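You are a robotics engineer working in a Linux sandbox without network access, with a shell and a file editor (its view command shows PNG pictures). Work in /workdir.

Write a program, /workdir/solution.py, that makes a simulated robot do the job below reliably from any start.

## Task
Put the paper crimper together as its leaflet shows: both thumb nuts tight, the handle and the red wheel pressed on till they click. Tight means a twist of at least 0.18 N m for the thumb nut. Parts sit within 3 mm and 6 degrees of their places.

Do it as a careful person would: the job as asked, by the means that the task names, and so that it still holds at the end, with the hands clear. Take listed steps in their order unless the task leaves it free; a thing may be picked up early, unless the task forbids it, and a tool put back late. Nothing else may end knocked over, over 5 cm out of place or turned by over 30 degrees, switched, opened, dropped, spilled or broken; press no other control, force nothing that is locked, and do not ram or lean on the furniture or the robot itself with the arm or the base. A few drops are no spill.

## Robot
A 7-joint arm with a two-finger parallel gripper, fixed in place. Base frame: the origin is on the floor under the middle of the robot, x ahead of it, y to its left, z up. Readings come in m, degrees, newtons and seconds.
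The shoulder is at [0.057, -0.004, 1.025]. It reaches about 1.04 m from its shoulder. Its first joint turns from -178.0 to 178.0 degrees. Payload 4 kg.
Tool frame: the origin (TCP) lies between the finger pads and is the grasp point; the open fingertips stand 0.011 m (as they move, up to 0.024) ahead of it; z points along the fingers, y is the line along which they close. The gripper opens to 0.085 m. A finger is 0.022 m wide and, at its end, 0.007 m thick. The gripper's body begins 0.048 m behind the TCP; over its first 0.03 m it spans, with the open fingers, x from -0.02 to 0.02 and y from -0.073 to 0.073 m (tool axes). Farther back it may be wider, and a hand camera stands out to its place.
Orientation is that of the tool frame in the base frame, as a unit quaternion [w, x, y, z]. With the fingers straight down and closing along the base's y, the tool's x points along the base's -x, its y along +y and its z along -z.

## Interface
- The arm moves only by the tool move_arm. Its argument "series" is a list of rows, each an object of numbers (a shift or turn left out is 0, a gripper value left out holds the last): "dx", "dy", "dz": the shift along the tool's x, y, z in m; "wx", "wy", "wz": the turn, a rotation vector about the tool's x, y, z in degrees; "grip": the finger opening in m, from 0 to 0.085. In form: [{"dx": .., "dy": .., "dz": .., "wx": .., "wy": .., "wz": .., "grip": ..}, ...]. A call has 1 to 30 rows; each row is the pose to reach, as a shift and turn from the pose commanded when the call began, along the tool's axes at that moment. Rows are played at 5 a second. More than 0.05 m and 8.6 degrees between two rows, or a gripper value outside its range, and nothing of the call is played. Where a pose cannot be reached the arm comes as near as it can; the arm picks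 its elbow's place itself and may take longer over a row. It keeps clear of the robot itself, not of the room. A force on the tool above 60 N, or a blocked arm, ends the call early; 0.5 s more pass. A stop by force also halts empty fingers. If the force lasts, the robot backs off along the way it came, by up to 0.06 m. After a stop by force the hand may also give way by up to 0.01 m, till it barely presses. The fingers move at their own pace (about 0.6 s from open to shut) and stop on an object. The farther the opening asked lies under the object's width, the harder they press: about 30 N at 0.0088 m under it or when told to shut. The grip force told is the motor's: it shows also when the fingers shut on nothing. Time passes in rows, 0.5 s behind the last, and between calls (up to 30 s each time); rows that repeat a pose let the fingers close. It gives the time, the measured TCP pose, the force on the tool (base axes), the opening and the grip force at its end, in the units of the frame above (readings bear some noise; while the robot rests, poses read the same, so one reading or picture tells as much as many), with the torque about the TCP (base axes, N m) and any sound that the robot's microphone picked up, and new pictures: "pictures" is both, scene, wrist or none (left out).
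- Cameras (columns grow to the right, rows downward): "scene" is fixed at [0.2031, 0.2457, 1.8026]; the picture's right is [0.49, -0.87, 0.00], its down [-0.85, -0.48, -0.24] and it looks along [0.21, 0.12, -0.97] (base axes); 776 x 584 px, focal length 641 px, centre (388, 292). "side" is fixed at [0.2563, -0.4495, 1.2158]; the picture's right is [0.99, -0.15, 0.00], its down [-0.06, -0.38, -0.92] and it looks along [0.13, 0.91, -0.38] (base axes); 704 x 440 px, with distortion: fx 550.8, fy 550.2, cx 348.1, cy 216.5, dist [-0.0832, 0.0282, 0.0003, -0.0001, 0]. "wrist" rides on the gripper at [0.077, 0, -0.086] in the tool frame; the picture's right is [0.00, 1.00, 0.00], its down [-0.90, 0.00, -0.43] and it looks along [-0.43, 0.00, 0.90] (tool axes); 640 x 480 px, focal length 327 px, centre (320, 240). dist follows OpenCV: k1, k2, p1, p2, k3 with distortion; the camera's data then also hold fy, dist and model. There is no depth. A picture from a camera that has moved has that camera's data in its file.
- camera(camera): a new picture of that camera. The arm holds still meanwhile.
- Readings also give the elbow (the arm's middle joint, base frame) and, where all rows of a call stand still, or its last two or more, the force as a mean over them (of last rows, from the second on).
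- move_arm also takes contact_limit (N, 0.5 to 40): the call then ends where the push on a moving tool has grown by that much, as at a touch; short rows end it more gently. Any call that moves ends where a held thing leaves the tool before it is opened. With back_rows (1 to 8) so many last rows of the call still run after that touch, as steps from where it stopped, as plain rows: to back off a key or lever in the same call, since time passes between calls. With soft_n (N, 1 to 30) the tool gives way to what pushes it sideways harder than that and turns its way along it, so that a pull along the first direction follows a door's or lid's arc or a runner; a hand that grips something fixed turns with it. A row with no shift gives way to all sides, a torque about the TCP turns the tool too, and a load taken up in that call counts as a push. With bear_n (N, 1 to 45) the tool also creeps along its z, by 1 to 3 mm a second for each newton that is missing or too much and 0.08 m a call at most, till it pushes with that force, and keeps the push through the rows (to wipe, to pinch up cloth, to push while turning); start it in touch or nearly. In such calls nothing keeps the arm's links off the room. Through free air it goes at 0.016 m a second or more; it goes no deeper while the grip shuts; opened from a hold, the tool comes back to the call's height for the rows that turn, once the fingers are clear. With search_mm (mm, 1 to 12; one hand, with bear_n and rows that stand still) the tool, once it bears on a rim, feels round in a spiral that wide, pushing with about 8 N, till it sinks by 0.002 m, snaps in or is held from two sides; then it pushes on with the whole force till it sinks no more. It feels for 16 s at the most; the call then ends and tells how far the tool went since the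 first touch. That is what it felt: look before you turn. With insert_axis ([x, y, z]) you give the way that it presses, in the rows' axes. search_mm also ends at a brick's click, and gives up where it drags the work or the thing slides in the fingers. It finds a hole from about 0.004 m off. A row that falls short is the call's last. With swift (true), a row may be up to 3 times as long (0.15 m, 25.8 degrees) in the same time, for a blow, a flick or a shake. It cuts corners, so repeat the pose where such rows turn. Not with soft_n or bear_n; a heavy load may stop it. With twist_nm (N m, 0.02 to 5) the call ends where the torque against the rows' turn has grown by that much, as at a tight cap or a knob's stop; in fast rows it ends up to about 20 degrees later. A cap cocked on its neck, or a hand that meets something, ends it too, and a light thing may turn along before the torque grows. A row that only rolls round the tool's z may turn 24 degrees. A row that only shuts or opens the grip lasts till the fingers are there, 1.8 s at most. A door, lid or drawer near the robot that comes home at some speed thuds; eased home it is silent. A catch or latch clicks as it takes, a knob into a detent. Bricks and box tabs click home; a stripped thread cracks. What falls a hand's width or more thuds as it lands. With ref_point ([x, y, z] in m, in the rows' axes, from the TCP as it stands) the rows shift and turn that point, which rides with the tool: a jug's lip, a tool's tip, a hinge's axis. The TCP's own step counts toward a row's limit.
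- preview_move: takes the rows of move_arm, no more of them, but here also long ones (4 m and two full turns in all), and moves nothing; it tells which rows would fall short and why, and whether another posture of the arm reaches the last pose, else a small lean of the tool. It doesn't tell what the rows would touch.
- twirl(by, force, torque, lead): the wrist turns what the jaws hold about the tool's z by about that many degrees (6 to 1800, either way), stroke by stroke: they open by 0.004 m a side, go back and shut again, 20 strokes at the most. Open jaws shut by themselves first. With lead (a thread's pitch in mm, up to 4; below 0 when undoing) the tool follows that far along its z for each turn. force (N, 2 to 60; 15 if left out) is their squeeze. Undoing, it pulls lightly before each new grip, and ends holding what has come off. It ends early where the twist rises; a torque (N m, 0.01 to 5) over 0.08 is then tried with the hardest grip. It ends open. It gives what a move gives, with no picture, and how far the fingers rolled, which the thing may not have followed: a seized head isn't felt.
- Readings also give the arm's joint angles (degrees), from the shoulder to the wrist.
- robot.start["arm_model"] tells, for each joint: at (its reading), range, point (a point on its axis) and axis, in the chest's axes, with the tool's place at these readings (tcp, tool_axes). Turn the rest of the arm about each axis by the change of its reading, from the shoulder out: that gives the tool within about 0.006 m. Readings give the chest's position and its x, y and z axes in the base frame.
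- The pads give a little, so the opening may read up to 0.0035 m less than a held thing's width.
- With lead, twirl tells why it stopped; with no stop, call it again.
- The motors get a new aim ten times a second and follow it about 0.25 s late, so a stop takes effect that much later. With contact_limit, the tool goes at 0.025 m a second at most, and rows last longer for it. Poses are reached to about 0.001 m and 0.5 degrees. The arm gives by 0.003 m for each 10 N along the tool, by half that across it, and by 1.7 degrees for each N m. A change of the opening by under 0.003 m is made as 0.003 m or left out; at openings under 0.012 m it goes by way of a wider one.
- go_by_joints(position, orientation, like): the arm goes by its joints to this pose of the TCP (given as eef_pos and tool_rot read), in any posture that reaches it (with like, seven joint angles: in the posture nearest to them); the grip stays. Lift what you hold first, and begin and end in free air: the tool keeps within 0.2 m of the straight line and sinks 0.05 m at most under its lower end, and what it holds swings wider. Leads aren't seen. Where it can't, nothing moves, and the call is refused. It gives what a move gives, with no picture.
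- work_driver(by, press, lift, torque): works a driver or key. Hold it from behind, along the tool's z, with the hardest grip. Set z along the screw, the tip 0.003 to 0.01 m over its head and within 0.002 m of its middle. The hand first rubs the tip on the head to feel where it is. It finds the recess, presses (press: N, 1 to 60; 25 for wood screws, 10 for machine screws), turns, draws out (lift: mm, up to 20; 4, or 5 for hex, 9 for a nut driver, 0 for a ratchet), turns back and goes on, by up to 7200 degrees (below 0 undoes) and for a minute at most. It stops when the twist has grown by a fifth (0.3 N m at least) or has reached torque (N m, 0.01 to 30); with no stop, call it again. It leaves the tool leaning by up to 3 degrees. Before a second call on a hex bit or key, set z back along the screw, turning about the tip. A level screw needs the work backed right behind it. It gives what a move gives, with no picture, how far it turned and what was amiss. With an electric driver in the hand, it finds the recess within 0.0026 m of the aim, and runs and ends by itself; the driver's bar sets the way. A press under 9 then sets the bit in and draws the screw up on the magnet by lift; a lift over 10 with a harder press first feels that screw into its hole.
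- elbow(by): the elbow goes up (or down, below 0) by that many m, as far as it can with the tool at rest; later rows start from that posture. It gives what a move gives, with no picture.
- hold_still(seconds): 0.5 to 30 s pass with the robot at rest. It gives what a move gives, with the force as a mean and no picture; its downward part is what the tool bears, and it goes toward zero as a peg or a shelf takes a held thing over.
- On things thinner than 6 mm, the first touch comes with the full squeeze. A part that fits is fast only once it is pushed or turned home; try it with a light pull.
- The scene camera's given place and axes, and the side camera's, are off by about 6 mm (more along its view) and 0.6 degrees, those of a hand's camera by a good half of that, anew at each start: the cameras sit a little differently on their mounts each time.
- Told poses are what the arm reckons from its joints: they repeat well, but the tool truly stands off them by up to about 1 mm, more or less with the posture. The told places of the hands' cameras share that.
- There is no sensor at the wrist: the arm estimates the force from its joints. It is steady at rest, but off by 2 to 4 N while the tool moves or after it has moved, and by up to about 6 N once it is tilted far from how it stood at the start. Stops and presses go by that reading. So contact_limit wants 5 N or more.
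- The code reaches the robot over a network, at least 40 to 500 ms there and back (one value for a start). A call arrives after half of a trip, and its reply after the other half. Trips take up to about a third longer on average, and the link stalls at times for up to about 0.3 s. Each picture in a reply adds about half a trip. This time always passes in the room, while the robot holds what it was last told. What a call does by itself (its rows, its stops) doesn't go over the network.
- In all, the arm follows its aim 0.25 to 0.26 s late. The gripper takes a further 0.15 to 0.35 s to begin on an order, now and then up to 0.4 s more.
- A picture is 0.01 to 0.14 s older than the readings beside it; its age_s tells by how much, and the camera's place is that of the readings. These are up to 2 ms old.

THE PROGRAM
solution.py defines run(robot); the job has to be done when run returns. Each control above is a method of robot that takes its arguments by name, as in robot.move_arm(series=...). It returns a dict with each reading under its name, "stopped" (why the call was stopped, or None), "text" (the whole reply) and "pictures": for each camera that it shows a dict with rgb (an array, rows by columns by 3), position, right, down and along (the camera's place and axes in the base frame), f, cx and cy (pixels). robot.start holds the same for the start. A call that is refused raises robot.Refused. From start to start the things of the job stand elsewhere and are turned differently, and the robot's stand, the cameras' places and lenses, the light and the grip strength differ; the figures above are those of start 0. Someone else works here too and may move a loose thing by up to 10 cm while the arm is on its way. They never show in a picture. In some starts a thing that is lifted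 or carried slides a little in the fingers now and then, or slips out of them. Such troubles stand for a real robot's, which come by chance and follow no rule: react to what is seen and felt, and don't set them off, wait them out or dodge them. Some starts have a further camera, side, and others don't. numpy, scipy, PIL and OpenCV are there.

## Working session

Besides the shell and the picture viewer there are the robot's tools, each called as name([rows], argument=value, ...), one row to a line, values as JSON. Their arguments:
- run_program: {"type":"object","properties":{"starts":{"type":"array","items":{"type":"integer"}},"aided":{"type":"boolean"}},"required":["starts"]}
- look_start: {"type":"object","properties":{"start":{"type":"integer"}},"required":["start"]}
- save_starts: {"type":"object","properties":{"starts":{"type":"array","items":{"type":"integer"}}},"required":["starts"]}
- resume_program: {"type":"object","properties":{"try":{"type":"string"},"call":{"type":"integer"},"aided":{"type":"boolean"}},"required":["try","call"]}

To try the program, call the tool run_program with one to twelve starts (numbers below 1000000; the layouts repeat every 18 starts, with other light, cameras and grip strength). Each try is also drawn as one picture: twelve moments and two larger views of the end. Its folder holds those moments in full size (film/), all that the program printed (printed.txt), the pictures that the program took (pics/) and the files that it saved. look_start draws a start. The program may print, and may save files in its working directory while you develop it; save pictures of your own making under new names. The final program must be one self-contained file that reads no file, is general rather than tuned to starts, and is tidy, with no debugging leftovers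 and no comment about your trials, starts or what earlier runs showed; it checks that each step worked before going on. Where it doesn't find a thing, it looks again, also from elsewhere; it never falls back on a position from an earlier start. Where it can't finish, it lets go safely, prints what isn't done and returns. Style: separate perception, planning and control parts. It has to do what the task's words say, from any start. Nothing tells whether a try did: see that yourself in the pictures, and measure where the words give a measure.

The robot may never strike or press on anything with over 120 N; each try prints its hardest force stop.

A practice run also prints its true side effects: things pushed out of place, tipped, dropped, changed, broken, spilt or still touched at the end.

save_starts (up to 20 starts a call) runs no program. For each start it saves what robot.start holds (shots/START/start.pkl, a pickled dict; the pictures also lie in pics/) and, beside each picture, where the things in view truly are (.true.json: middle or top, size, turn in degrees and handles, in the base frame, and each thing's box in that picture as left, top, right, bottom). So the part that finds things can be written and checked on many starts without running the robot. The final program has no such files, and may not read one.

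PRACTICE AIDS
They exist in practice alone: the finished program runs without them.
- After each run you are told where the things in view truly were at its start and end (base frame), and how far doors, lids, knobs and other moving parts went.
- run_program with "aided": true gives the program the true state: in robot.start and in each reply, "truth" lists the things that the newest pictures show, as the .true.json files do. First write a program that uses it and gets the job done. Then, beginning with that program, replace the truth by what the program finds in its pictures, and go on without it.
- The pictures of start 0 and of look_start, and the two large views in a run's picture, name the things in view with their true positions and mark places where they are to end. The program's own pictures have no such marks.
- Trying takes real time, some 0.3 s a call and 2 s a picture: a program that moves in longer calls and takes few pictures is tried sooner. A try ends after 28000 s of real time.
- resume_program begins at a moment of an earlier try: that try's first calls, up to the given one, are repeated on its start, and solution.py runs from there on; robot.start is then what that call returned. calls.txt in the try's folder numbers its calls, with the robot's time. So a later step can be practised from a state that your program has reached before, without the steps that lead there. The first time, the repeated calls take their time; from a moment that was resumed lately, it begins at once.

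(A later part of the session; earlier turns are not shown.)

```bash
        rolls = [LEVEL] if self.axis is None else [turn(self.axis, a) for a in range(0, 360, step)]
        return [flip @ roll for flip in self.flips for roll in rolls]

    def nearest_twin(self, pose, like):
        """Of the poses that show the thing just as pose does, the one that is turned least from like."""
        twins = []
        for flip in self.flips:
            R = pose.R @ flip
            if self.axis is not None:
                R = swing(like.R @ self.axis, R @ self.axis) @ like.R
            twins.append(Pose(pose @ self.shape.centre - R @ self.shape.centre, R))
        return min(twins, key=lambda twin: twin.distance(like)[1])

    def yaws(self, rest, step):
        """The turns about the vertical that differ from each other when it lies that way."""
        if self.axis is not None and abs(Z @ rest @ self.axis) > 0.99:
            return [0.0]
        lying, turned = Pose(R=rest), Pose(R=turn(Z, 180) @ rest)
        return np.arange(0, 180 if self.nearest_twin(turned, lying).distance(lying)[1] < 1 else 360, step)

    def resting(self, rest, yaw, place, floor):
        """Its pose when it lies on a floor with its middle over a place."""
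        R = turn(Z, yaw) @ rest
        return Pose(np.r_[place[:2] - (R @ self.shape.centre)[:2], floor - (self.shape.corners @ R[2]).min()], R)


class Thing:
    """One thing of a kind, at a pose in the base frame."""

    def __init__(self, kind, pose, quality=1.0):
        self.kind, self.pose, self.quality = kind, pose, quality

    @property
    def centre(self):
        return self.pose @ self.kind.shape.centre

    @property
    def foot(self):
        return (self.pose @ self.kind.shape.corners)[:, 2].min()


def frame_shape():
    solids = [Solid((-95, 95), (-74.4, 74.4), (2.2, 11.9), bevel=1.4)]
    solids += [Solid((s * 68, s * 79.8), (-8.5, 8.5), (11.9, 34.4), bevel=1.4) for s in SIDES]
    for s, t in CORNERS:
        solids += [Solid((s * 68, s * 79.8), (t * 8.5, t * 26.6), (11.9, 107), bevel=1.4),
                   rod(2, (11.9, 54), 11.8, (s * 50, t * 47)),
                   rod(2, (54, 65.6), 5.7, (s * 50, t * 47), bevel=1.5),
                   rod(2, (107, 128.8 if s == t else 114.2), 5.6, (s * 74, t * 18), bevel=1.5, drawn=s != t)]
    stripe = [(-30, -73.4, 11.9), (-30, -62.1, 11.9), (30, -62.1, 11.9), (30, -73.4, 11.9)]
    return Shape(solids, [row for a, b in zip(stripe, stripe[1:]) for row in line(a, b, Z)], spacing=3)


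def tray_shape(length, width):
    x, y, top = length / 2, width / 2, TRAY_RIM / MM
    solids = [Solid((-x + 1, x - 1), (-y + 1, y - 1), (0, TRAY_FLOOR / MM), drawn=False)]
    for s in SIDES:
        solids += [Solid((s * x, s * (x - 4)), (-y, y), (0, top), bevel=1.5),
                   Solid((-x, x), (s * y, s * (y - 4)), (0, top), bevel=1.5)]
    return Shape(solids, spacing=8)


def roller_shape(body, extra=()):
    return Shape([body, *[rod(0, (s * 60, s * 84.6), 15.8, bevel=0.5) for s in SIDES], *extra])


UPSIDE_DOWN, ON_SIDE, ON_END = turn(X, 180), turn(X, 90), turn(Y, 90)

FRAME = Kind("frame", "teal", frame_shape())
TRAYS = [Kind("fittings tray", "blue", tray_shape(280, 290), flips=[Z]),
         Kind("roller tray", "blue", tray_shape(250, 270), flips=[Z])]
FLUTED = Kind("fluted roller", "steel",
              roller_shape(rod(0, (-60.5, 60.5), 35.8, bevel=0.3), [rod(0, (84.6, 105.4), 9.4, bevel=1.5)]),
              axis=X, grips=[Grip(Y, (2, 0, 0), 35, (13, 10, 7))])
RUBBER = Kind("rubber roller", "red", roller_shape(rod(0, (-62.6, 62.6), 35.9, bevel=3.6)),
              flips=[Z], axis=X, grips=[Grip(Y, (0, 0, 0), 35, (13, 10, 7))])
TABLE = Kind("feed table", "white",
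             Shape([Solid((-43, 43), (-23, 23), (0, 4.7))] + [Solid((s * 43, s * 57), (-23, 23), (0, 17.8)) for s in SIDES],
                   [row for s in SIDES for row in hole((s * 50, 0, 17.8), Z, 6.8) + hole((s * 50, 0, 0), -Z, 6.8)]),
             rests=(LEVEL, UPSIDE_DOWN, ON_SIDE), flips=[Z],
             grips=[Grip(X, (s * 50, 0, 11), 14, (5, 3, 1)) for s in SIDES])
BLOCK = Kind("bearing block", "gold",
             Shape([Solid((-6.8, 6.8), (-7.9, 7.9), (0, 20), bevel=0.5)]
                   + [Solid((s * 6.8, s * 9.8), (-12.9, 12.9), (0, 20), bevel=1) for s in SIDES], spacing=1.5),
             rests=(LEVEL, ON_END, ON_SIDE), flips=[X, Y, Z],
             grips=[Grip(X, (0, 0, 10), 19.6, (5, 3, 1)), Grip(Y, (0, 0, 10), 25.8, (6, 4, 2), cost=1),
                    Grip(Z, (0, 0, 10), 20, (5, 3, 1), cost=1)])
BRIDGE = Kind("bridge plate", "teal",
              Shape([Solid((-82.9, 82.9), (-27, 27), (0, 7.9))] + [rod(2, (7.9, 16.5), 6, (s * 28, 0), bevel=1.5) for s in SIDES],
                    [row for s, t in CORNERS
                     for row in hole((s * 74, t * 18, 7.9), Z, 7.3) + hole((s * 74, t * 18, 0), -Z, 7.3)]),
              rests=(LEVEL, UPSIDE_DOWN), flips=[Z], grips=[Grip(Y, (0, 0, 4), 54, (8, 5, 3.3))])
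NUT = Kind("thumb nut", "black",
           Shape([rod(2, (4.9, 16), 25.4, bevel=0.3), rod(2, (0, 4.9), 15.4)],
                 hole((0, 0, 16), Z, 6.4) + hole((0, 0, 0), -Z, 6.4), spacing=1.5),
           rests=(LEVEL, UPSIDE_DOWN, ON_SIDE), axis=Z, grips=[Grip(X, (0, 0, 10.5), 26, (7, 5, 3))])
HANDLE = Kind("carrying handle", "black",
              Shape([Solid((-34.9, 34.9), (-7, 7), (24.2, 35.7), bevel=2.4)]
                    + [Solid((s * 21.1, s * 34.9), (-7, 7), (0, 24.2)) for s in SIDES]),
              rests=(LEVEL, ON_SIDE, UPSIDE_DOWN), flips=[Z],
              grips=[Grip(X, (0, 0, 22), 70, (8, 5, 2, 0)), Grip(Y, (0, 0, 30), 14, (9, 6, 3), cost=0.3)])
WHEEL = Kind("turning wheel", "red", Shape([rod(2, (8.5, 26), 46.3, bevel=3), rod(2, (0, 8.5), 20)], hole((0, 0, 0), -Z, 10)),
             rests=(LEVEL, UPSIDE_DOWN, ON_SIDE), axis=Z, grips=[Grip(X, (0, 0, 17.5), 47, (10, 7, 4))])

KIT = {FLUTED: 1, RUBBER: 1, TABLE: 2, BLOCK: 4, BRIDGE: 1, NUT: 2, HANDLE: 1, WHEEL: 1}

FULL_OPENING = 0.085
CAMERA_MOUNT = Pose((0.0772, 0, -0.0861), turn(Y, -25.5) @ turn(Z, 90))


def fingertip(gap):
    """How far the fingertips stand ahead of the TCP at this opening."""
    return (np.sqrt(57.1 ** 2 - (gap / MM / 2 - 5) ** 2) - 31.9) * MM


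@lru_cache(maxsize=None)
def hand_shapes(gap_mm):
    """The pads, the rest of the fingers, and the hand's body with its camera, in the tool frame."""
    half, tip = gap_mm / 2, fingertip(gap_mm * MM) / MM
    pads, links = [], []
    for s in SIDES:
        pads.append(Solid((-11, 11), (s * half, s * (half + 7)), (tip - 38, tip), drawn=False))
        links += [Solid((-8, 8), (s * (half + 7), s * (half + 14)), (tip - 38, tip - 7), drawn=False),
                  Solid((-14, 14), (s * (half + 2), s * (half + 33)), (tip - 58, tip - 35), drawn=False),
                  Solid((-20, 20), (s * (half + 2), s * (half + 16)), (-60, tip - 40), drawn=False)]
    body = [Solid((-20, 20), (-73, 73), (-80, -48), drawn=False), rod(2, (-145, -66), 78, drawn=False),
            rod(2, (-330, -145), 94, drawn=False), Solid((62, 118), (-21, 21), (-130, -78), drawn=False)]
    return Shape(pads), Shape(links), Shape(body)


OPEN_PADS = Shape([Solid((-11.1, 11.1), (s * 43, s * 49.7), (-26.1, 11.7)) for s in SIDES], spacing=1.5)

E
cat > p/3_perception.py <<'E'

# ======================================================================================================================
# Perception
# ======================================================================================================================

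class View:
    """A picture with its camera. For the wrist camera it also knows the tool's pose and the fingers' gap."""

    def __init__(self, picture, mount=None, gap=None):
        rgb = picture["rgb"]
        self.f, self.middle = picture["f"], np.array([picture["cx"], picture["cy"]]) - 0.5
        if picture.get("dist") is not None:
            lens = np.array([[self.f, 0, self.middle[0]], [0, picture.get("fy", self.f), self.middle[1]], [0, 0, 1]])
            pinhole = lens.copy()
            pinhole[1, 1] = self.f
            rgb = cv2.undistort(rgb, lens, np.array(picture["dist"], float), None, pinhole)
        self.image = cv2.GaussianBlur(rgb.astype(np.float32), (0, 0), 0.6)
        self.size = np.array(rgb.shape[1::-1])
        axes = np.array([picture["right"], picture["down"], picture["along"]]).T
        self.camera = Pose(picture["position"], Rotation.from_matrix(axes).as_matrix())
        self.tool, self.hand, self.layers = None, [], {}
        if mount is not None:
            self.tool = self.camera @ CAMERA_MOUNT.inv()
            self.camera = self.tool @ mount
            self.hand = [(shape, self.tool) for shape in hand_shapes(round(gap / MM))[:2]]

    def project(self, points):
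        q = self.camera.inv() @ points
        return q[..., :2] / np.maximum(q[..., 2:], 1e-3) * self.f + self.middle

    def frames(self, points, border=6):
        """Which of the points fall inside the picture."""
        pixels = self.project(points)
        ahead = (points - self.camera.p) @ self.camera.R[:, 2] > 0.04
        return ahead & (pixels > border).all(-1) & (pixels < self.size - border).all(-1)

    def sees(self, points, others=()):
        """Which of the points are in the picture and hidden neither by the hand nor by the other things."""
        seen = self.frames(points)
        for shape, pose in self.hand + [(thing.kind.shape, thing.pose) for thing in others]:
            if seen.any() and self.may_hide(shape, pose, points):
                local = pose.inv()
                seen[seen] = ~shape.hides(local @ self.camera.p, local @ points[seen])
        return seen

    def may_hide(self, shape, pose, points):
        sight, to_shape = unit(points - self.camera.p), pose @ shape.centre - self.camera.p
        return np.linalg.norm(np.cross(sight, to_shape), axis=1).min() < shape.radius

    def pixel_size(self, point):
        return float((point - self.camera.p) @ self.camera.R[:, 2]) / self.f

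    def layer(self, name):
        """A map of how much each pixel has a colour (0 to 1), or the picture's structure tensor."""
        if not self.layers:
            self.layers = colour_layers(self.image)
            gx, gy = (cv2.Sobel(self.image, cv2.CV_32F, *order, scale=1 / 8) for order in ((1, 0), (0, 1)))
            self.layers["tensor"] = np.dstack([(gx * gx).sum(2), 2 * (gx * gy).sum(2), (gy * gy).sum(2)])
            self.layers["clear"] = np.ones(self.image.shape[:2], np.float32)
            for shape, pose in self.hand:
                self.layers["clear"] *= 1 - cv2.dilate(self.silhouette(shape, pose), np.ones((7, 7)))
        return self.layers[name]

    def silhouette(self, shape, pose):
        mask = np.zeros(self.image.shape[:2], np.uint8)
        for solid in shape.solids:
            pixels = np.clip(self.project(pose @ solid.corners), -4000, 4000)
            cv2.fillConvexPoly(mask, cv2.convexHull(np.round(pixels * 16).astype(np.int32)), 1, shift=4)
        return mask


def sample(layer, pixels):
    pixels = np.atleast_3d(pixels.astype(np.float32)) if pixels.ndim == 3 else pixels[None].astype(np.float32)
    return cv2.remap(layer, pixels, None, cv2.INTER_LINEAR)


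def colour_layers(image):
    """Rates each pixel for each of the kit's colours, by chroma and by brightness against the bench and trays."""
    r, g, b = np.moveaxis(np.log(image + 8), 2, 0)
    redness, blueness, bright = r - g, b - g, image.max(2)
    blue = ramp(blueness, 0.1, 0.17) * ramp(-redness, -0.05, 0.03)
    plain = (1 - ramp(np.abs(blueness), 0.12, 0.2)) * (1 - ramp(np.abs(redness), 0.16, 0.24))
    ground = (bright > 80) & (bright < 235) & (redness < -0.02) & ((plain > 0.5) | (blue > 0.5))
    light = bright / (np.median(bright[ground]) if ground.sum() > 500 else 160)
    grain = np.sqrt(np.maximum(cv2.blur(light * light, (5, 5)) - cv2.blur(light, (5, 5)) ** 2, 0))
    grey = plain * ramp(light, 0.35, 0.5)
    layers = {"blue": blue * ramp(light, 0.25, 0.35),
              "teal": ramp(-redness, 0.15, 0.26) * ramp(-blueness, -0.15, -0.08) * ramp(blueness, -0.4, -0.3),
              "gold": ramp(-blueness, 0.25, 0.5) * ramp(-redness, -0.7, -0.5),
              "red": ramp(redness, 0.3, 0.55) * ramp(blueness, -0.4, -0.25),
              "black": ramp(-light, -0.62, -0.48) * ramp(-blueness, -0.3, -0.2) * ramp(blueness, -0.4, -0.25)
              * (1 - ramp(np.abs(redness), 0.2, 0.3)),
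              "paper": plain * ramp(light, 1.08, 1.22),
              "white": grey * (0.5 + 0.5 * ramp(light, 1.08, 1.22)),
              "steel": plain * (0.5 + 0.5 * ramp(grain, 0.04, 0.1))}
    return {name: layer.astype(np.float32) for name, layer in layers.items()}


class Outline:
    """The edge points of a shape at a pose that a view shows, with their pixels and outward normals there."""

    def __init__(self, shape, pose, view, others=(), hidden_by_hand=True):
        eye = pose.inv() @ view.camera.p
        points, tangents, outward, silhouette = shape.outline(eye)
        self.facing = len(points)
        seen = view.sees(pose @ points, others) if hidden_by_hand else view.frames(pose @ points)
        points, tangents, outward = points[seen], tangents[seen], outward[seen]
        beyond = eye + (points + 1.2 * MM * outward - eye) * 3
        self.outer = silhouette[seen] & ~shape.hides(eye, beyond)
        self.points = pose @ points
        self.pixels = view.project(self.points)
        along = unit(view.project(pose @ (points + 1e-4 * tangents)) - self.pixels)
        normals = along[:, ::-1] * (1, -1)
        outwards = view.project(pose @ (points + 1e-4 * outward)) - self.pixels
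        self.normals = normals * np.where((normals * outwards).sum(1) < 0, -1, 1)[:, None]

    def __len__(self):
        return len(self.points)

    def match(self, view, reach):
        """For each point, how many pixels outward the picture's edge lies, and how far it is to be trusted."""
        steps = np.arange(-reach - 1, reach + 1.01, 0.5)
        ray = self.pixels[:, None] + steps[:, None] * self.normals[:, None]
        along = (self.normals[:, ::-1] * (1, -1))[:, None]
        profile = sum(sample(view.image, ray + k * along) for k in (-1.2, 0, 1.2)) / 3
        slope, steps = np.linalg.norm(profile[:, 2:] - profile[:, :-2], axis=2), steps[1:-1]
        inner = slope[:, 1:-1]
        merit = inner * (inner >= slope[:, :-2]) * (inner > slope[:, 2:]) * np.exp(-0.8 * (steps[1:-1] / reach) ** 2)
        rows, best = np.arange(len(self)), merit.argmax(1) + 1
        before, peak, after = (slope[rows, best + k] for k in (-1, 0, 1))
        offsets = steps[best] + np.clip(0.25 * (before - after) / np.minimum(before - 2 * peak + after, -1e-6), -1, 1)
        return offsets, ramp(peak, 3, 13) * (merit.max(1) > 0)

    def jacobian(self, view, origin):
        """How far each point moves outward, in pixels, for a nudge of the shape about an origin."""
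        q = view.camera.inv() @ self.points
        slopes = np.c_[self.normals, -(self.normals * q[:, :2]).sum(1) / q[:, 2]] * (view.f / q[:, 2:])
        slopes = slopes @ view.camera.R.T
        return np.c_[slopes, np.cross(self.points - origin, slopes)]


def stiffness(shift_mm, turn_degrees, axes=LEVEL):
    """The weight of a belief about a pose that is good to so many mm and degrees along the given axes."""
    weight = np.zeros((6, 6))
    weight[:3, :3] = axes @ np.diag((np.array(shift_mm, float) * MM) ** -2) @ axes.T
    weight[3:, 3:] = axes @ np.diag(np.radians(turn_degrees) ** -2) @ axes.T
    return weight


def robust_step(groups, weight, offset, reach):
    """The step that best meets groups of edge equations (jacobian, offsets, trust) and a belief that it is -offset."""
    step = np.zeros(len(offset))
    for _ in range(6):
        normal, pull = weight.copy(), -weight @ offset
        for jacobian, offsets, trust in groups:
            w = trust / (1 + ((offsets - jacobian @ step) / max(0.6, reach / 4)) ** 2) ** 2
            w *= 4 * min(1, 100 / len(w))
            normal += (jacobian * w[:, None]).T @ jacobian
            pull += (jacobian * w[:, None]).T @ offsets
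        step = np.linalg.solve(normal, pull)
    return step


def fit(shape, start, views, belief, others=(), reaches=(4, 3, 2, 2), prior=None):
    """Moves a shape from a pose till its edges lie on those in the views. belief ties it to the prior pose."""
    pose, prior = start, prior or start
    for reach in reaches:
        outlines = [(Outline(shape, pose, view, others), view) for view in views]
        groups = [(o.jacobian(view, pose.p), *o.match(view, reach)) for o, view in outlines if len(o) > 10]
        pose = pose.nudged(robust_step(groups, belief, pose.offset_from(prior), reach))
    return pose


def rate(kind, pose, view, others=()):
    """How well a view bears out a thing at a pose, from 0 to 1: by its edges and by its colour."""
    outline = Outline(kind.shape, pose, view, others)
    if len(outline) < max(20, 0.15 * outline.facing) or outline.outer.sum() < 8:
        return 0.0
    offsets, trust = outline.match(view, 2)
    support = np.average(np.sqrt(trust) * ramp(-np.abs(offsets), -1.6, -0.7), weights=1 + outline.outer)
    inset = max(1.5, 1.5 * MM / view.pixel_size(pose.p))
    pixels, normals = outline.pixels[outline.outer], outline.normals[outline.outer]
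    inside = np.maximum(*(sample(view.layer(kind.colour), pixels - k * inset * normals) for k in (1, 2))).mean()
    return float(support * ramp(inside, 0.05, 0.5))


def best_shift(kind, pose, view, shifts, others=()):
    """Of the shifts of a thing from a pose, the one that suits the view best: its score and the shifted pose."""
    outline = Outline(kind.shape, pose, view, others)
    if len(outline) < max(20, 0.15 * outline.facing) or outline.outer.sum() < 8:
        return -1.0, pose
    some = slice(None, None, 1 + len(outline) // 200)
    normals, outer = outline.normals[some], outline.outer[some]
    pixels = view.project(outline.points[some] + shifts[:, None])
    squares = np.c_[normals[:, 0] ** 2, normals.prod(1), normals[:, 1] ** 2]
    slope = np.sqrt(np.maximum((sample(view.layer("tensor"), pixels) * squares).sum(2), 0))
    score = (slope / (slope + 6)).mean(1)
    if outer.any():
        colour = view.layer(kind.colour)
        inside, outside = (sample(colour, pixels[:, outer] + k * normals[outer]) for k in (-2, 2))
        score += 0.7 * (inside - outside).mean(1)
    return float(score.max()), pose.shifted(shifts[score.argmax()])


def grid(a, b, reach, step):
    """Shifts along two directions, on a square grid."""
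    steps = np.arange(-int(reach / step), int(reach / step) + 1) * step
    return np.array([i * a + j * b for i in steps for j in steps])


def plan_view(view, layer, height, middle, radius, cell):
    """A layer as it would look from straight above if all lay at one height, and which of its cells are seen."""
    steps = np.arange(-int(radius / cell), int(radius / cell) + 1) * cell
    points = np.dstack([*np.meshgrid(middle[0] + steps, middle[1] + steps), np.full((len(steps),) * 2, height)])
    pixels = np.clip(view.project(points), -10, 4000)
    return points, sample(view.layer(layer), pixels), sample(view.layer("clear"), pixels) * view.frames(points, 1)


@lru_cache(maxsize=None)
def footprints(kind, rest_index, cell):
    """For each yaw, a resting thing's footprint and a band round it, as masks that sum to one."""
    half = int((kind.shape.radius + 12 * MM) / cell) + 2
    band = np.ones((2 * int(max(3 * MM, 0.07 * kind.shape.radius) / cell + 1) + 1,) * 2, np.uint8)
    prints, rest = [], kind.rests[rest_index]
    for yaw in kind.yaws(rest, 6 if kind.shape.radius > 0.05 else 15):
        pose = kind.resting(rest, yaw, np.zeros(3), 0)
        inside = np.zeros((2 * half + 1,) * 2, np.uint8)
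        for solid in kind.shape.solids:
            corners = np.round(((pose @ solid.corners)[:, :2] / cell + half) * 16).astype(np.int32)
            cv2.fillConvexPoly(inside, cv2.convexHull(corners), 1, shift=4)
        around = cv2.dilate(inside, band, iterations=2) - cv2.dilate(inside, band if band.size > 9 else None)
        prints.append((yaw, inside.astype(np.float32) / inside.sum(), around.astype(np.float32) / around.sum()))
    return prints


def likely_places(kind, rest_index, view, middle, radius, floor, count):
    """Places (with a yaw and a score) where a patch of the kind's colour has about its footprint."""
    cell = max(1.5 * MM, kind.shape.radius / 35)
    lying = Thing(kind, kind.resting(kind.rests[rest_index], 0, middle, floor))
    height = floor + min(lying.centre[2] - floor, 0.012 if kind is FRAME else 0.02)
    points, colour, seen = plan_view(view, kind.colour, height, middle, radius + kind.shape.radius, cell)
    best, best_yaw = np.zeros_like(colour), np.zeros_like(colour)
    for yaw, inside, around in footprints(kind, rest_index, cell):
        share, within, band_share, outside = (cv2.filter2D(layer, -1, mask, borderType=cv2.BORDER_CONSTANT)
                                              for mask in (inside, around) for layer in (seen, colour * seen))
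        score = (within / np.maximum(share, 0.7) - outside / np.maximum(band_share, 0.5))
        best_yaw[score > best] = yaw
        best = np.maximum(best, score)
    best[np.linalg.norm(points[..., :2] - middle[:2], axis=2) > radius] = 0
    places = []
    while len(places) < count and best.max() > 0.17:
        at = np.unravel_index(best.argmax(), best.shape)
        places.append((points[at], float(best_yaw[at]), float(best[at])))
        best[np.linalg.norm(points - points[at], axis=2) < min(0.7 * kind.shape.radius, 0.035)] = 0
    return places


LYING = stiffness((20, 20, 0.4), (0.15, 0.15, 20))


def settle(kind, rest, place, yaw, floor, view, others):
    """Searches and fits a resting thing near a place; None where the view doesn't show enough of it."""
    pixel = view.pixel_size(place)
    yaws = kind.yaws(rest, 10)
    if kind.shape.radius > 0.05 and len(yaws) > 1:
        turns = (0, 90, 180, 270) if kind.shape.radius > 0.12 else (0, 180)
        yaws = [yaw + k + t for k in (-4, -2, 0, 2, 4) for t in turns if t <= yaws[-1]]
    shifts = grid(X, Y, max(7 * MM, 5 * pixel), max(1.3 * pixel, 0.8 * MM))
    tried = [best_shift(kind, kind.resting(rest, y, place, floor), view, shifts, others) for y in yaws]
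    tried.sort(key=lambda t: -t[0])
    rivals = [tried[0]] + [t for t in tried if t[1].distance(tried[0][1])[1] > 45][:1]
    things = []
    for score, start in rivals:
        if score > 0.25:
            pose = fit(kind.shape, start, [view], LYING, others, (4, 3, 2))
            things.append(Thing(kind, pose, rate(kind, pose, view, others)))
    return max(things, key=lambda thing: thing.quality, default=None)


def find(kind, view, middle, radius, floors, others=(), count=1, rests=None, least=0.55):
    """The resting things of a kind that a view shows round a place, best first. floors(place) gives the heights
    that a thing may lie on there."""
    found = []
    for index in range(len(kind.rests)) if rests is None else rests:
        for place, yaw, _ in likely_places(kind, index, view, middle, radius, floors(middle)[0], count + 2):
            for floor in floors(place):
                thing = settle(kind, kind.rests[index], place, yaw, floor, view, others)
                if thing and thing.quality > least:
                    found.append((thing.quality - 0.03 * index, thing))
    kept = []
    for _, thing in sorted(found, key=lambda f: -f[0]):
        if not any(overlap(thing, other) for other in kept):
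            kept.append(thing)
    return kept[:count]


def overlap(a, b):
    """Whether two things would fill the same space."""
    if np.linalg.norm(a.centre - b.centre) > a.kind.shape.radius + b.kind.shape.radius:
        return False
    small, large = sorted((a, b), key=lambda thing: thing.kind.shape.radius)
    points = (large.pose.inv() @ small.pose) @ small.kind.shape.skin(4 * MM)
    return np.mean(large.kind.shape.distance(points) < 1.5 * MM) > 0.25


def find_frame(view, middle, radius):
    """The frame, known by its teal base and turned so that its red stripe is where the view shows it."""
    for frame in find(FRAME, view, middle, radius, lambda place: [BENCH], count=2, least=0.3):
        for flip in (LEVEL, turn(Z, 180)):
            pose = frame.pose @ Pose(R=flip)
            stripe = pose @ (np.array([(x, y, 12) for x in range(-24, 25, 6) for y in (-70, -66)]) * MM)
            if sample(view.layer("red"), view.project(stripe)).mean() > 0.35:
                return Thing(FRAME, pose, frame.quality)
    return None


def calibrate(frame, views, mount):
    """Fits the frame's pose and the camera's place on the hand together, to the frame's edges in views from
    several sides and to the open pads in them."""
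    belief = np.zeros((12, 12))
    belief[:6, :6], belief[6:, 6:] = stiffness((30, 30, 3), (0.1, 0.1, 10)), stiffness((5, 5, 5), (0.6, 0.6, 0.6))
    prior = FRAME.resting(LEVEL, frame.yaw, frame.p, BENCH - 0.0) if False else Pose(np.r_[frame.p[:2], BENCH], turn(Z, frame.yaw))
    for reach in (10, 7, 5, 4, 3, 2, 2):
        groups = []
        for view in views:
            view.camera = view.tool @ mount
            to_tool = np.kron(np.eye(2), view.tool.R)
            for shape, pose in ((FRAME.shape, frame), (OPEN_PADS, view.tool)):
                outline = Outline(shape, pose, view, hidden_by_hand=shape is FRAME.shape)
                if len(outline) > 30:
                    jacobian = np.c_[outline.jacobian(view, frame.p) * (shape is FRAME.shape),
                                     -outline.jacobian(view, view.camera.p) @ to_tool]
                    groups.append((jacobian, *outline.match(view, reach)))
        step = robust_step(groups, belief, np.r_[frame.offset_from(prior), mount.offset_from(CAMERA_MOUNT)], reach)
        frame, mount = frame.nudged(step[:6]), mount.nudged(step[6:])
    for view in views:
        view.camera = view.tool @ mount
    return frame, mount

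E
sed -i 's/prior = FRAME.resting(LEVEL, frame.yaw, frame.p, BENCH - 0.0) if False else Pose/prior = Pose/' p/3_perception.py
cat > v/lib.py <<'E'
import glob,pickle,json,time,os,sys
exec(''.join(open(f).read() for f in sorted(glob.glob('/workdir/p/[1-9]*.py'))))
np.set_printoptions(precision=2,suppress=True,linewidth=200)
def overlay(view,things,sc=1.5,others=(),crop=None,rot=False):
    im=cv2.resize(np.clip(view.image,0,255).astype(np.uint8)[:,:,::-1],None,fx=sc,fy=sc,interpolation=cv2.INTER_CUBIC); U=[]
    for t in things:
        o=Outline(t.kind.shape,t.pose,view,[x for x in others if x is not t])
        if not len(o): continue
        d,w=o.match(view,2); U.append(o.pixels)
        for u,a,b in zip(o.pixels,d,w): cv2.circle(im,tuple(np.round(((u+.5)*sc-.5)*8).astype(int)),7,(0,255,0) if abs(a)<1 and b>.2 else (255,0,255),-1,cv2.LINE_AA,3)
        if not crop: cv2.putText(im,'%s %.2f'%(t.kind.name[:4],t.quality),tuple((o.pixels.max(0)*sc).astype(int)),0,.5,(0,255,255),1)
    if crop:
        c=(U[0].min(0)+U[0].max(0))/2*sc if U else np.array(im.shape[1::-1])/2; W,H=crop
        x=int(np.clip(c[0]-W/2,0,im.shape[1]-W));y=int(np.clip(c[1]-H/2,0,im.shape[0]-H)); im=im[y:y+H,x:x+W]
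    return im[::-1,::-1].copy() if rot else im
def sheet(ims,out='/workdir/v/a.png',W=1960):
    h=max(i.shape[0] for i in ims); w=max(i.shape[1] for i in ims)
    ims=[cv2.copyMakeBorder(i,0,h-i.shape[0],0,w-i.shape[1],0) for i in ims]
    c=max(1,min(len(ims),W//w))
    while len(ims)%c: ims.append(np.zeros_like(ims[0]))
    cv2.imwrite(out,np.vstack([np.hstack(ims[i:i+c]) for i in range(0,len(ims),c)]))
def truth(d):
    seen={}
    for c in ['scene','side','wrist']:
        for t in json.load(open(f'/workdir/shots/{d}/pics/000_{c}.true.json'))['things']: seen[(t['name'],tuple(t['centre']))]=t
    return list(seen.values())
E
cat > v/t1.py <<'E'
exec(open('/workdir/v/lib.py').read())
FR={}
for d in os.listdir('shots'):
    for t in truth(d):
        if t['name']=='crimper frame': FR[int(d)%18]=t['centre']
print(sorted(FR.items()))
for d in sorted(os.listdir('shots'),key=int):
    s=pickle.load(open(f'shots/{d}/start.pkl','rb')); out=[]
    t0=time.time()
    for c in('scene','wrist'):
        v=View(s['pictures'][c],*((CAMERA_MOUNT,.085) if c=='wrist' else ()))
        f=find_frame(v,np.array([.3,.1,BENCH]),.7)
        out.append(f and (((f.pose.p-FR.get(int(d)%18,[0,0,0]))[:2]*1e3).round().tolist(),round(f.pose.yaw),round(f.quality,2)))
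    print(d,out,round(time.time()-t0,1))
vs=[View(pickle.load(open(f'runs/004_start5/v{i:02d}.pkl','rb'))['pictures']['wrist'],CAMERA_MOUNT,.085) for i in range(32)]
for ids in ([0,6,13],[1,7,14],[9,5,12],[0,1,2,4,5,6,7,8,9,10,11,12,13,14]):
    f,m=calibrate(Pose([.487,.112,.74],turn(Z,-90)),[vs[i] for i in ids],CAMERA_MOUNT); print(f.p*1e3,f.yaw,m.offset_from(CAMERA_MOUNT)*1e3)
E
python3 v/t1.py
```

```text
[(0, [0.41, 0.495, 0.804]), (1, [0.375, 0.46, 0.804]), (2, [0.445, 0.46, 0.804]), (4, [0.41, 0.495, 0.804]), (5, [0.49, 0.11, 0.804]), (6, [0.269, 0.495, 0.804]), (7, [0.375, 0.53, 0.804]), (8, [0.304, 0.53, 0.804]), (9, [0.481, 0.495, 0.804]), (10, [0.375, 0.46, 0.804]), (11, [0.481, 0.495, 0.804]), (12, [0.516, 0.46, 0.804]), (13, [0.375, 0.46, 0.804]), (14, [0.375, 0.53, 0.804]), (16, [0.304, 0.46, 0.804]), (17, [0.41, 0.354, 0.804])]
0 [([5.0, -4.0], -44, 0.87), None] 6.5
1 [None, ([-9.0, 13.0], -46, 0.31)] 7.1
2 [([-18.0, -7.0], -45, 0.88), None] 6.3
3 [([490.0, 18.0], -90, 0.85), ([495.0, 11.0], -90, 0.8)] 7.0
4 [([-12.0, -3.0], -45, 0.86), None] 7.3
5 [([12.0, -4.0], -90, 0.79), ([-3.0, 6.0], -90, 0.78)] 7.3
6 [None, ([2.0, 1.0], -46, 0.63)] 7.2
7 [([-3.0, -8.0], -45, 0.9), ([-1.0, 4.0], -45, 0.86)] 7.1
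8 [([-1.0, 10.0], -45, 0.84), None] 7.0
9 [([-8.0, -10.0], -45, 0.86), ([0.0, 1.0], -45, 0.8)] 7.1
10 [None, ([2.0, -2.0], -45, 0.77)] 7.2
11 [([4.0, 3.0], -44, 0.79), ([-2.0, -5.0], -43, 0.7)] 7.0
12 [([-12.0, -5.0], -45, 0.88), ([2.0, -0.0], -45, 0.89)] 7.2
13 [([-2.0, -6.0], -45, 0.68), ([-0.0, 1.0], -45, 0.6)] 7.0
14 [([7.0, -5.0], -45, 0.84), None] 6.4
15 [([302.0, 458.0], -44, 0.86), None] 6.1
16 [([-0.0, -15.0], -45, 0.82), None] 6.8
17 [([-3.0, 1.0], -45, 0.85), None] 6.2
100 [([13.0, 3.0], -45, 0.86), ([-0.0, -1.0], -45, 0.78)] 6.8
101 [None, ([-1.0, -0.0], -45, 0.84)] 7.0
102 [([8.0, -3.0], -45, 0.84), ([4.0, -0.0], -45, 0.88)] 7.1
103 [([-4.0, -3.0], -44, 0.81), None] 7.2
104 [([12.0, 7.0], -46, 0.8), ([-1.0, -2.0], -45, 0.91)] 6.8
105 [([315.0, 457.0], -45, 0.84), None] 6.0
106 [None, ([-12.0, 10.0], -45, 0.42)] 6.9
107 [None, ([-0.0, 0.0], -45, 0.7)] 7.0
108 [([6.0, -1.0], -45, 0.82), ([-0.0, 4.0], -45, 0.63)] 7.1
109 [([8.0, -18.0], -45, 0.73), ([-10.0, 8.0], -46, 0.36)] 6.9
110 [None, ([2.0, 1.0], -45, 0.78)] 7.3
111 [([495.0, 19.0], -90, 0.82), ([487.0, -22.0], -90, 0.51)] 7.1
112 [([-6.0, 6.0], -45, 0.81), None] 6.5
113 [([13.0, -8.0], -90, 0.88), None] 7.4
114 [([7.0, -4.0], -45, 0.8), None] 7.2
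115 [([1.0, 4.0], -45, 0.66), ([4.0, 2.0], -45, 0.74)] 7.5
116 [([5.0, -9.0], -45, 0.83), ([3.0, 1.0], -45, 0.85)] 7.5
117 [([1.0, -2.0], -45, 0.85), None] 6.6
118 [([7.0, -2.0], -45, 0.87), None] 7.4
119 [([-11.0, 2.0], -45, 0.86), None] 7.5
[489.06 111.18 742.88] -90.2071847879641 [  0.89   1.85  -0.33  12.08 -11.57   8.59]
[489.02 111.55 743.64] -90.97340297914214 [  1.69   2.13   0.58  12.3  -25.29  13.24]
[487.23 111.76 742.32] -90.51740119005133 [ 0.86  2.1  -0.76 13.06 -7.72 12.06]
[488.71 111.56 742.11] -90.10539600142563 [  0.58   1.81  -0.32  14.67 -11.56   4.44]
```

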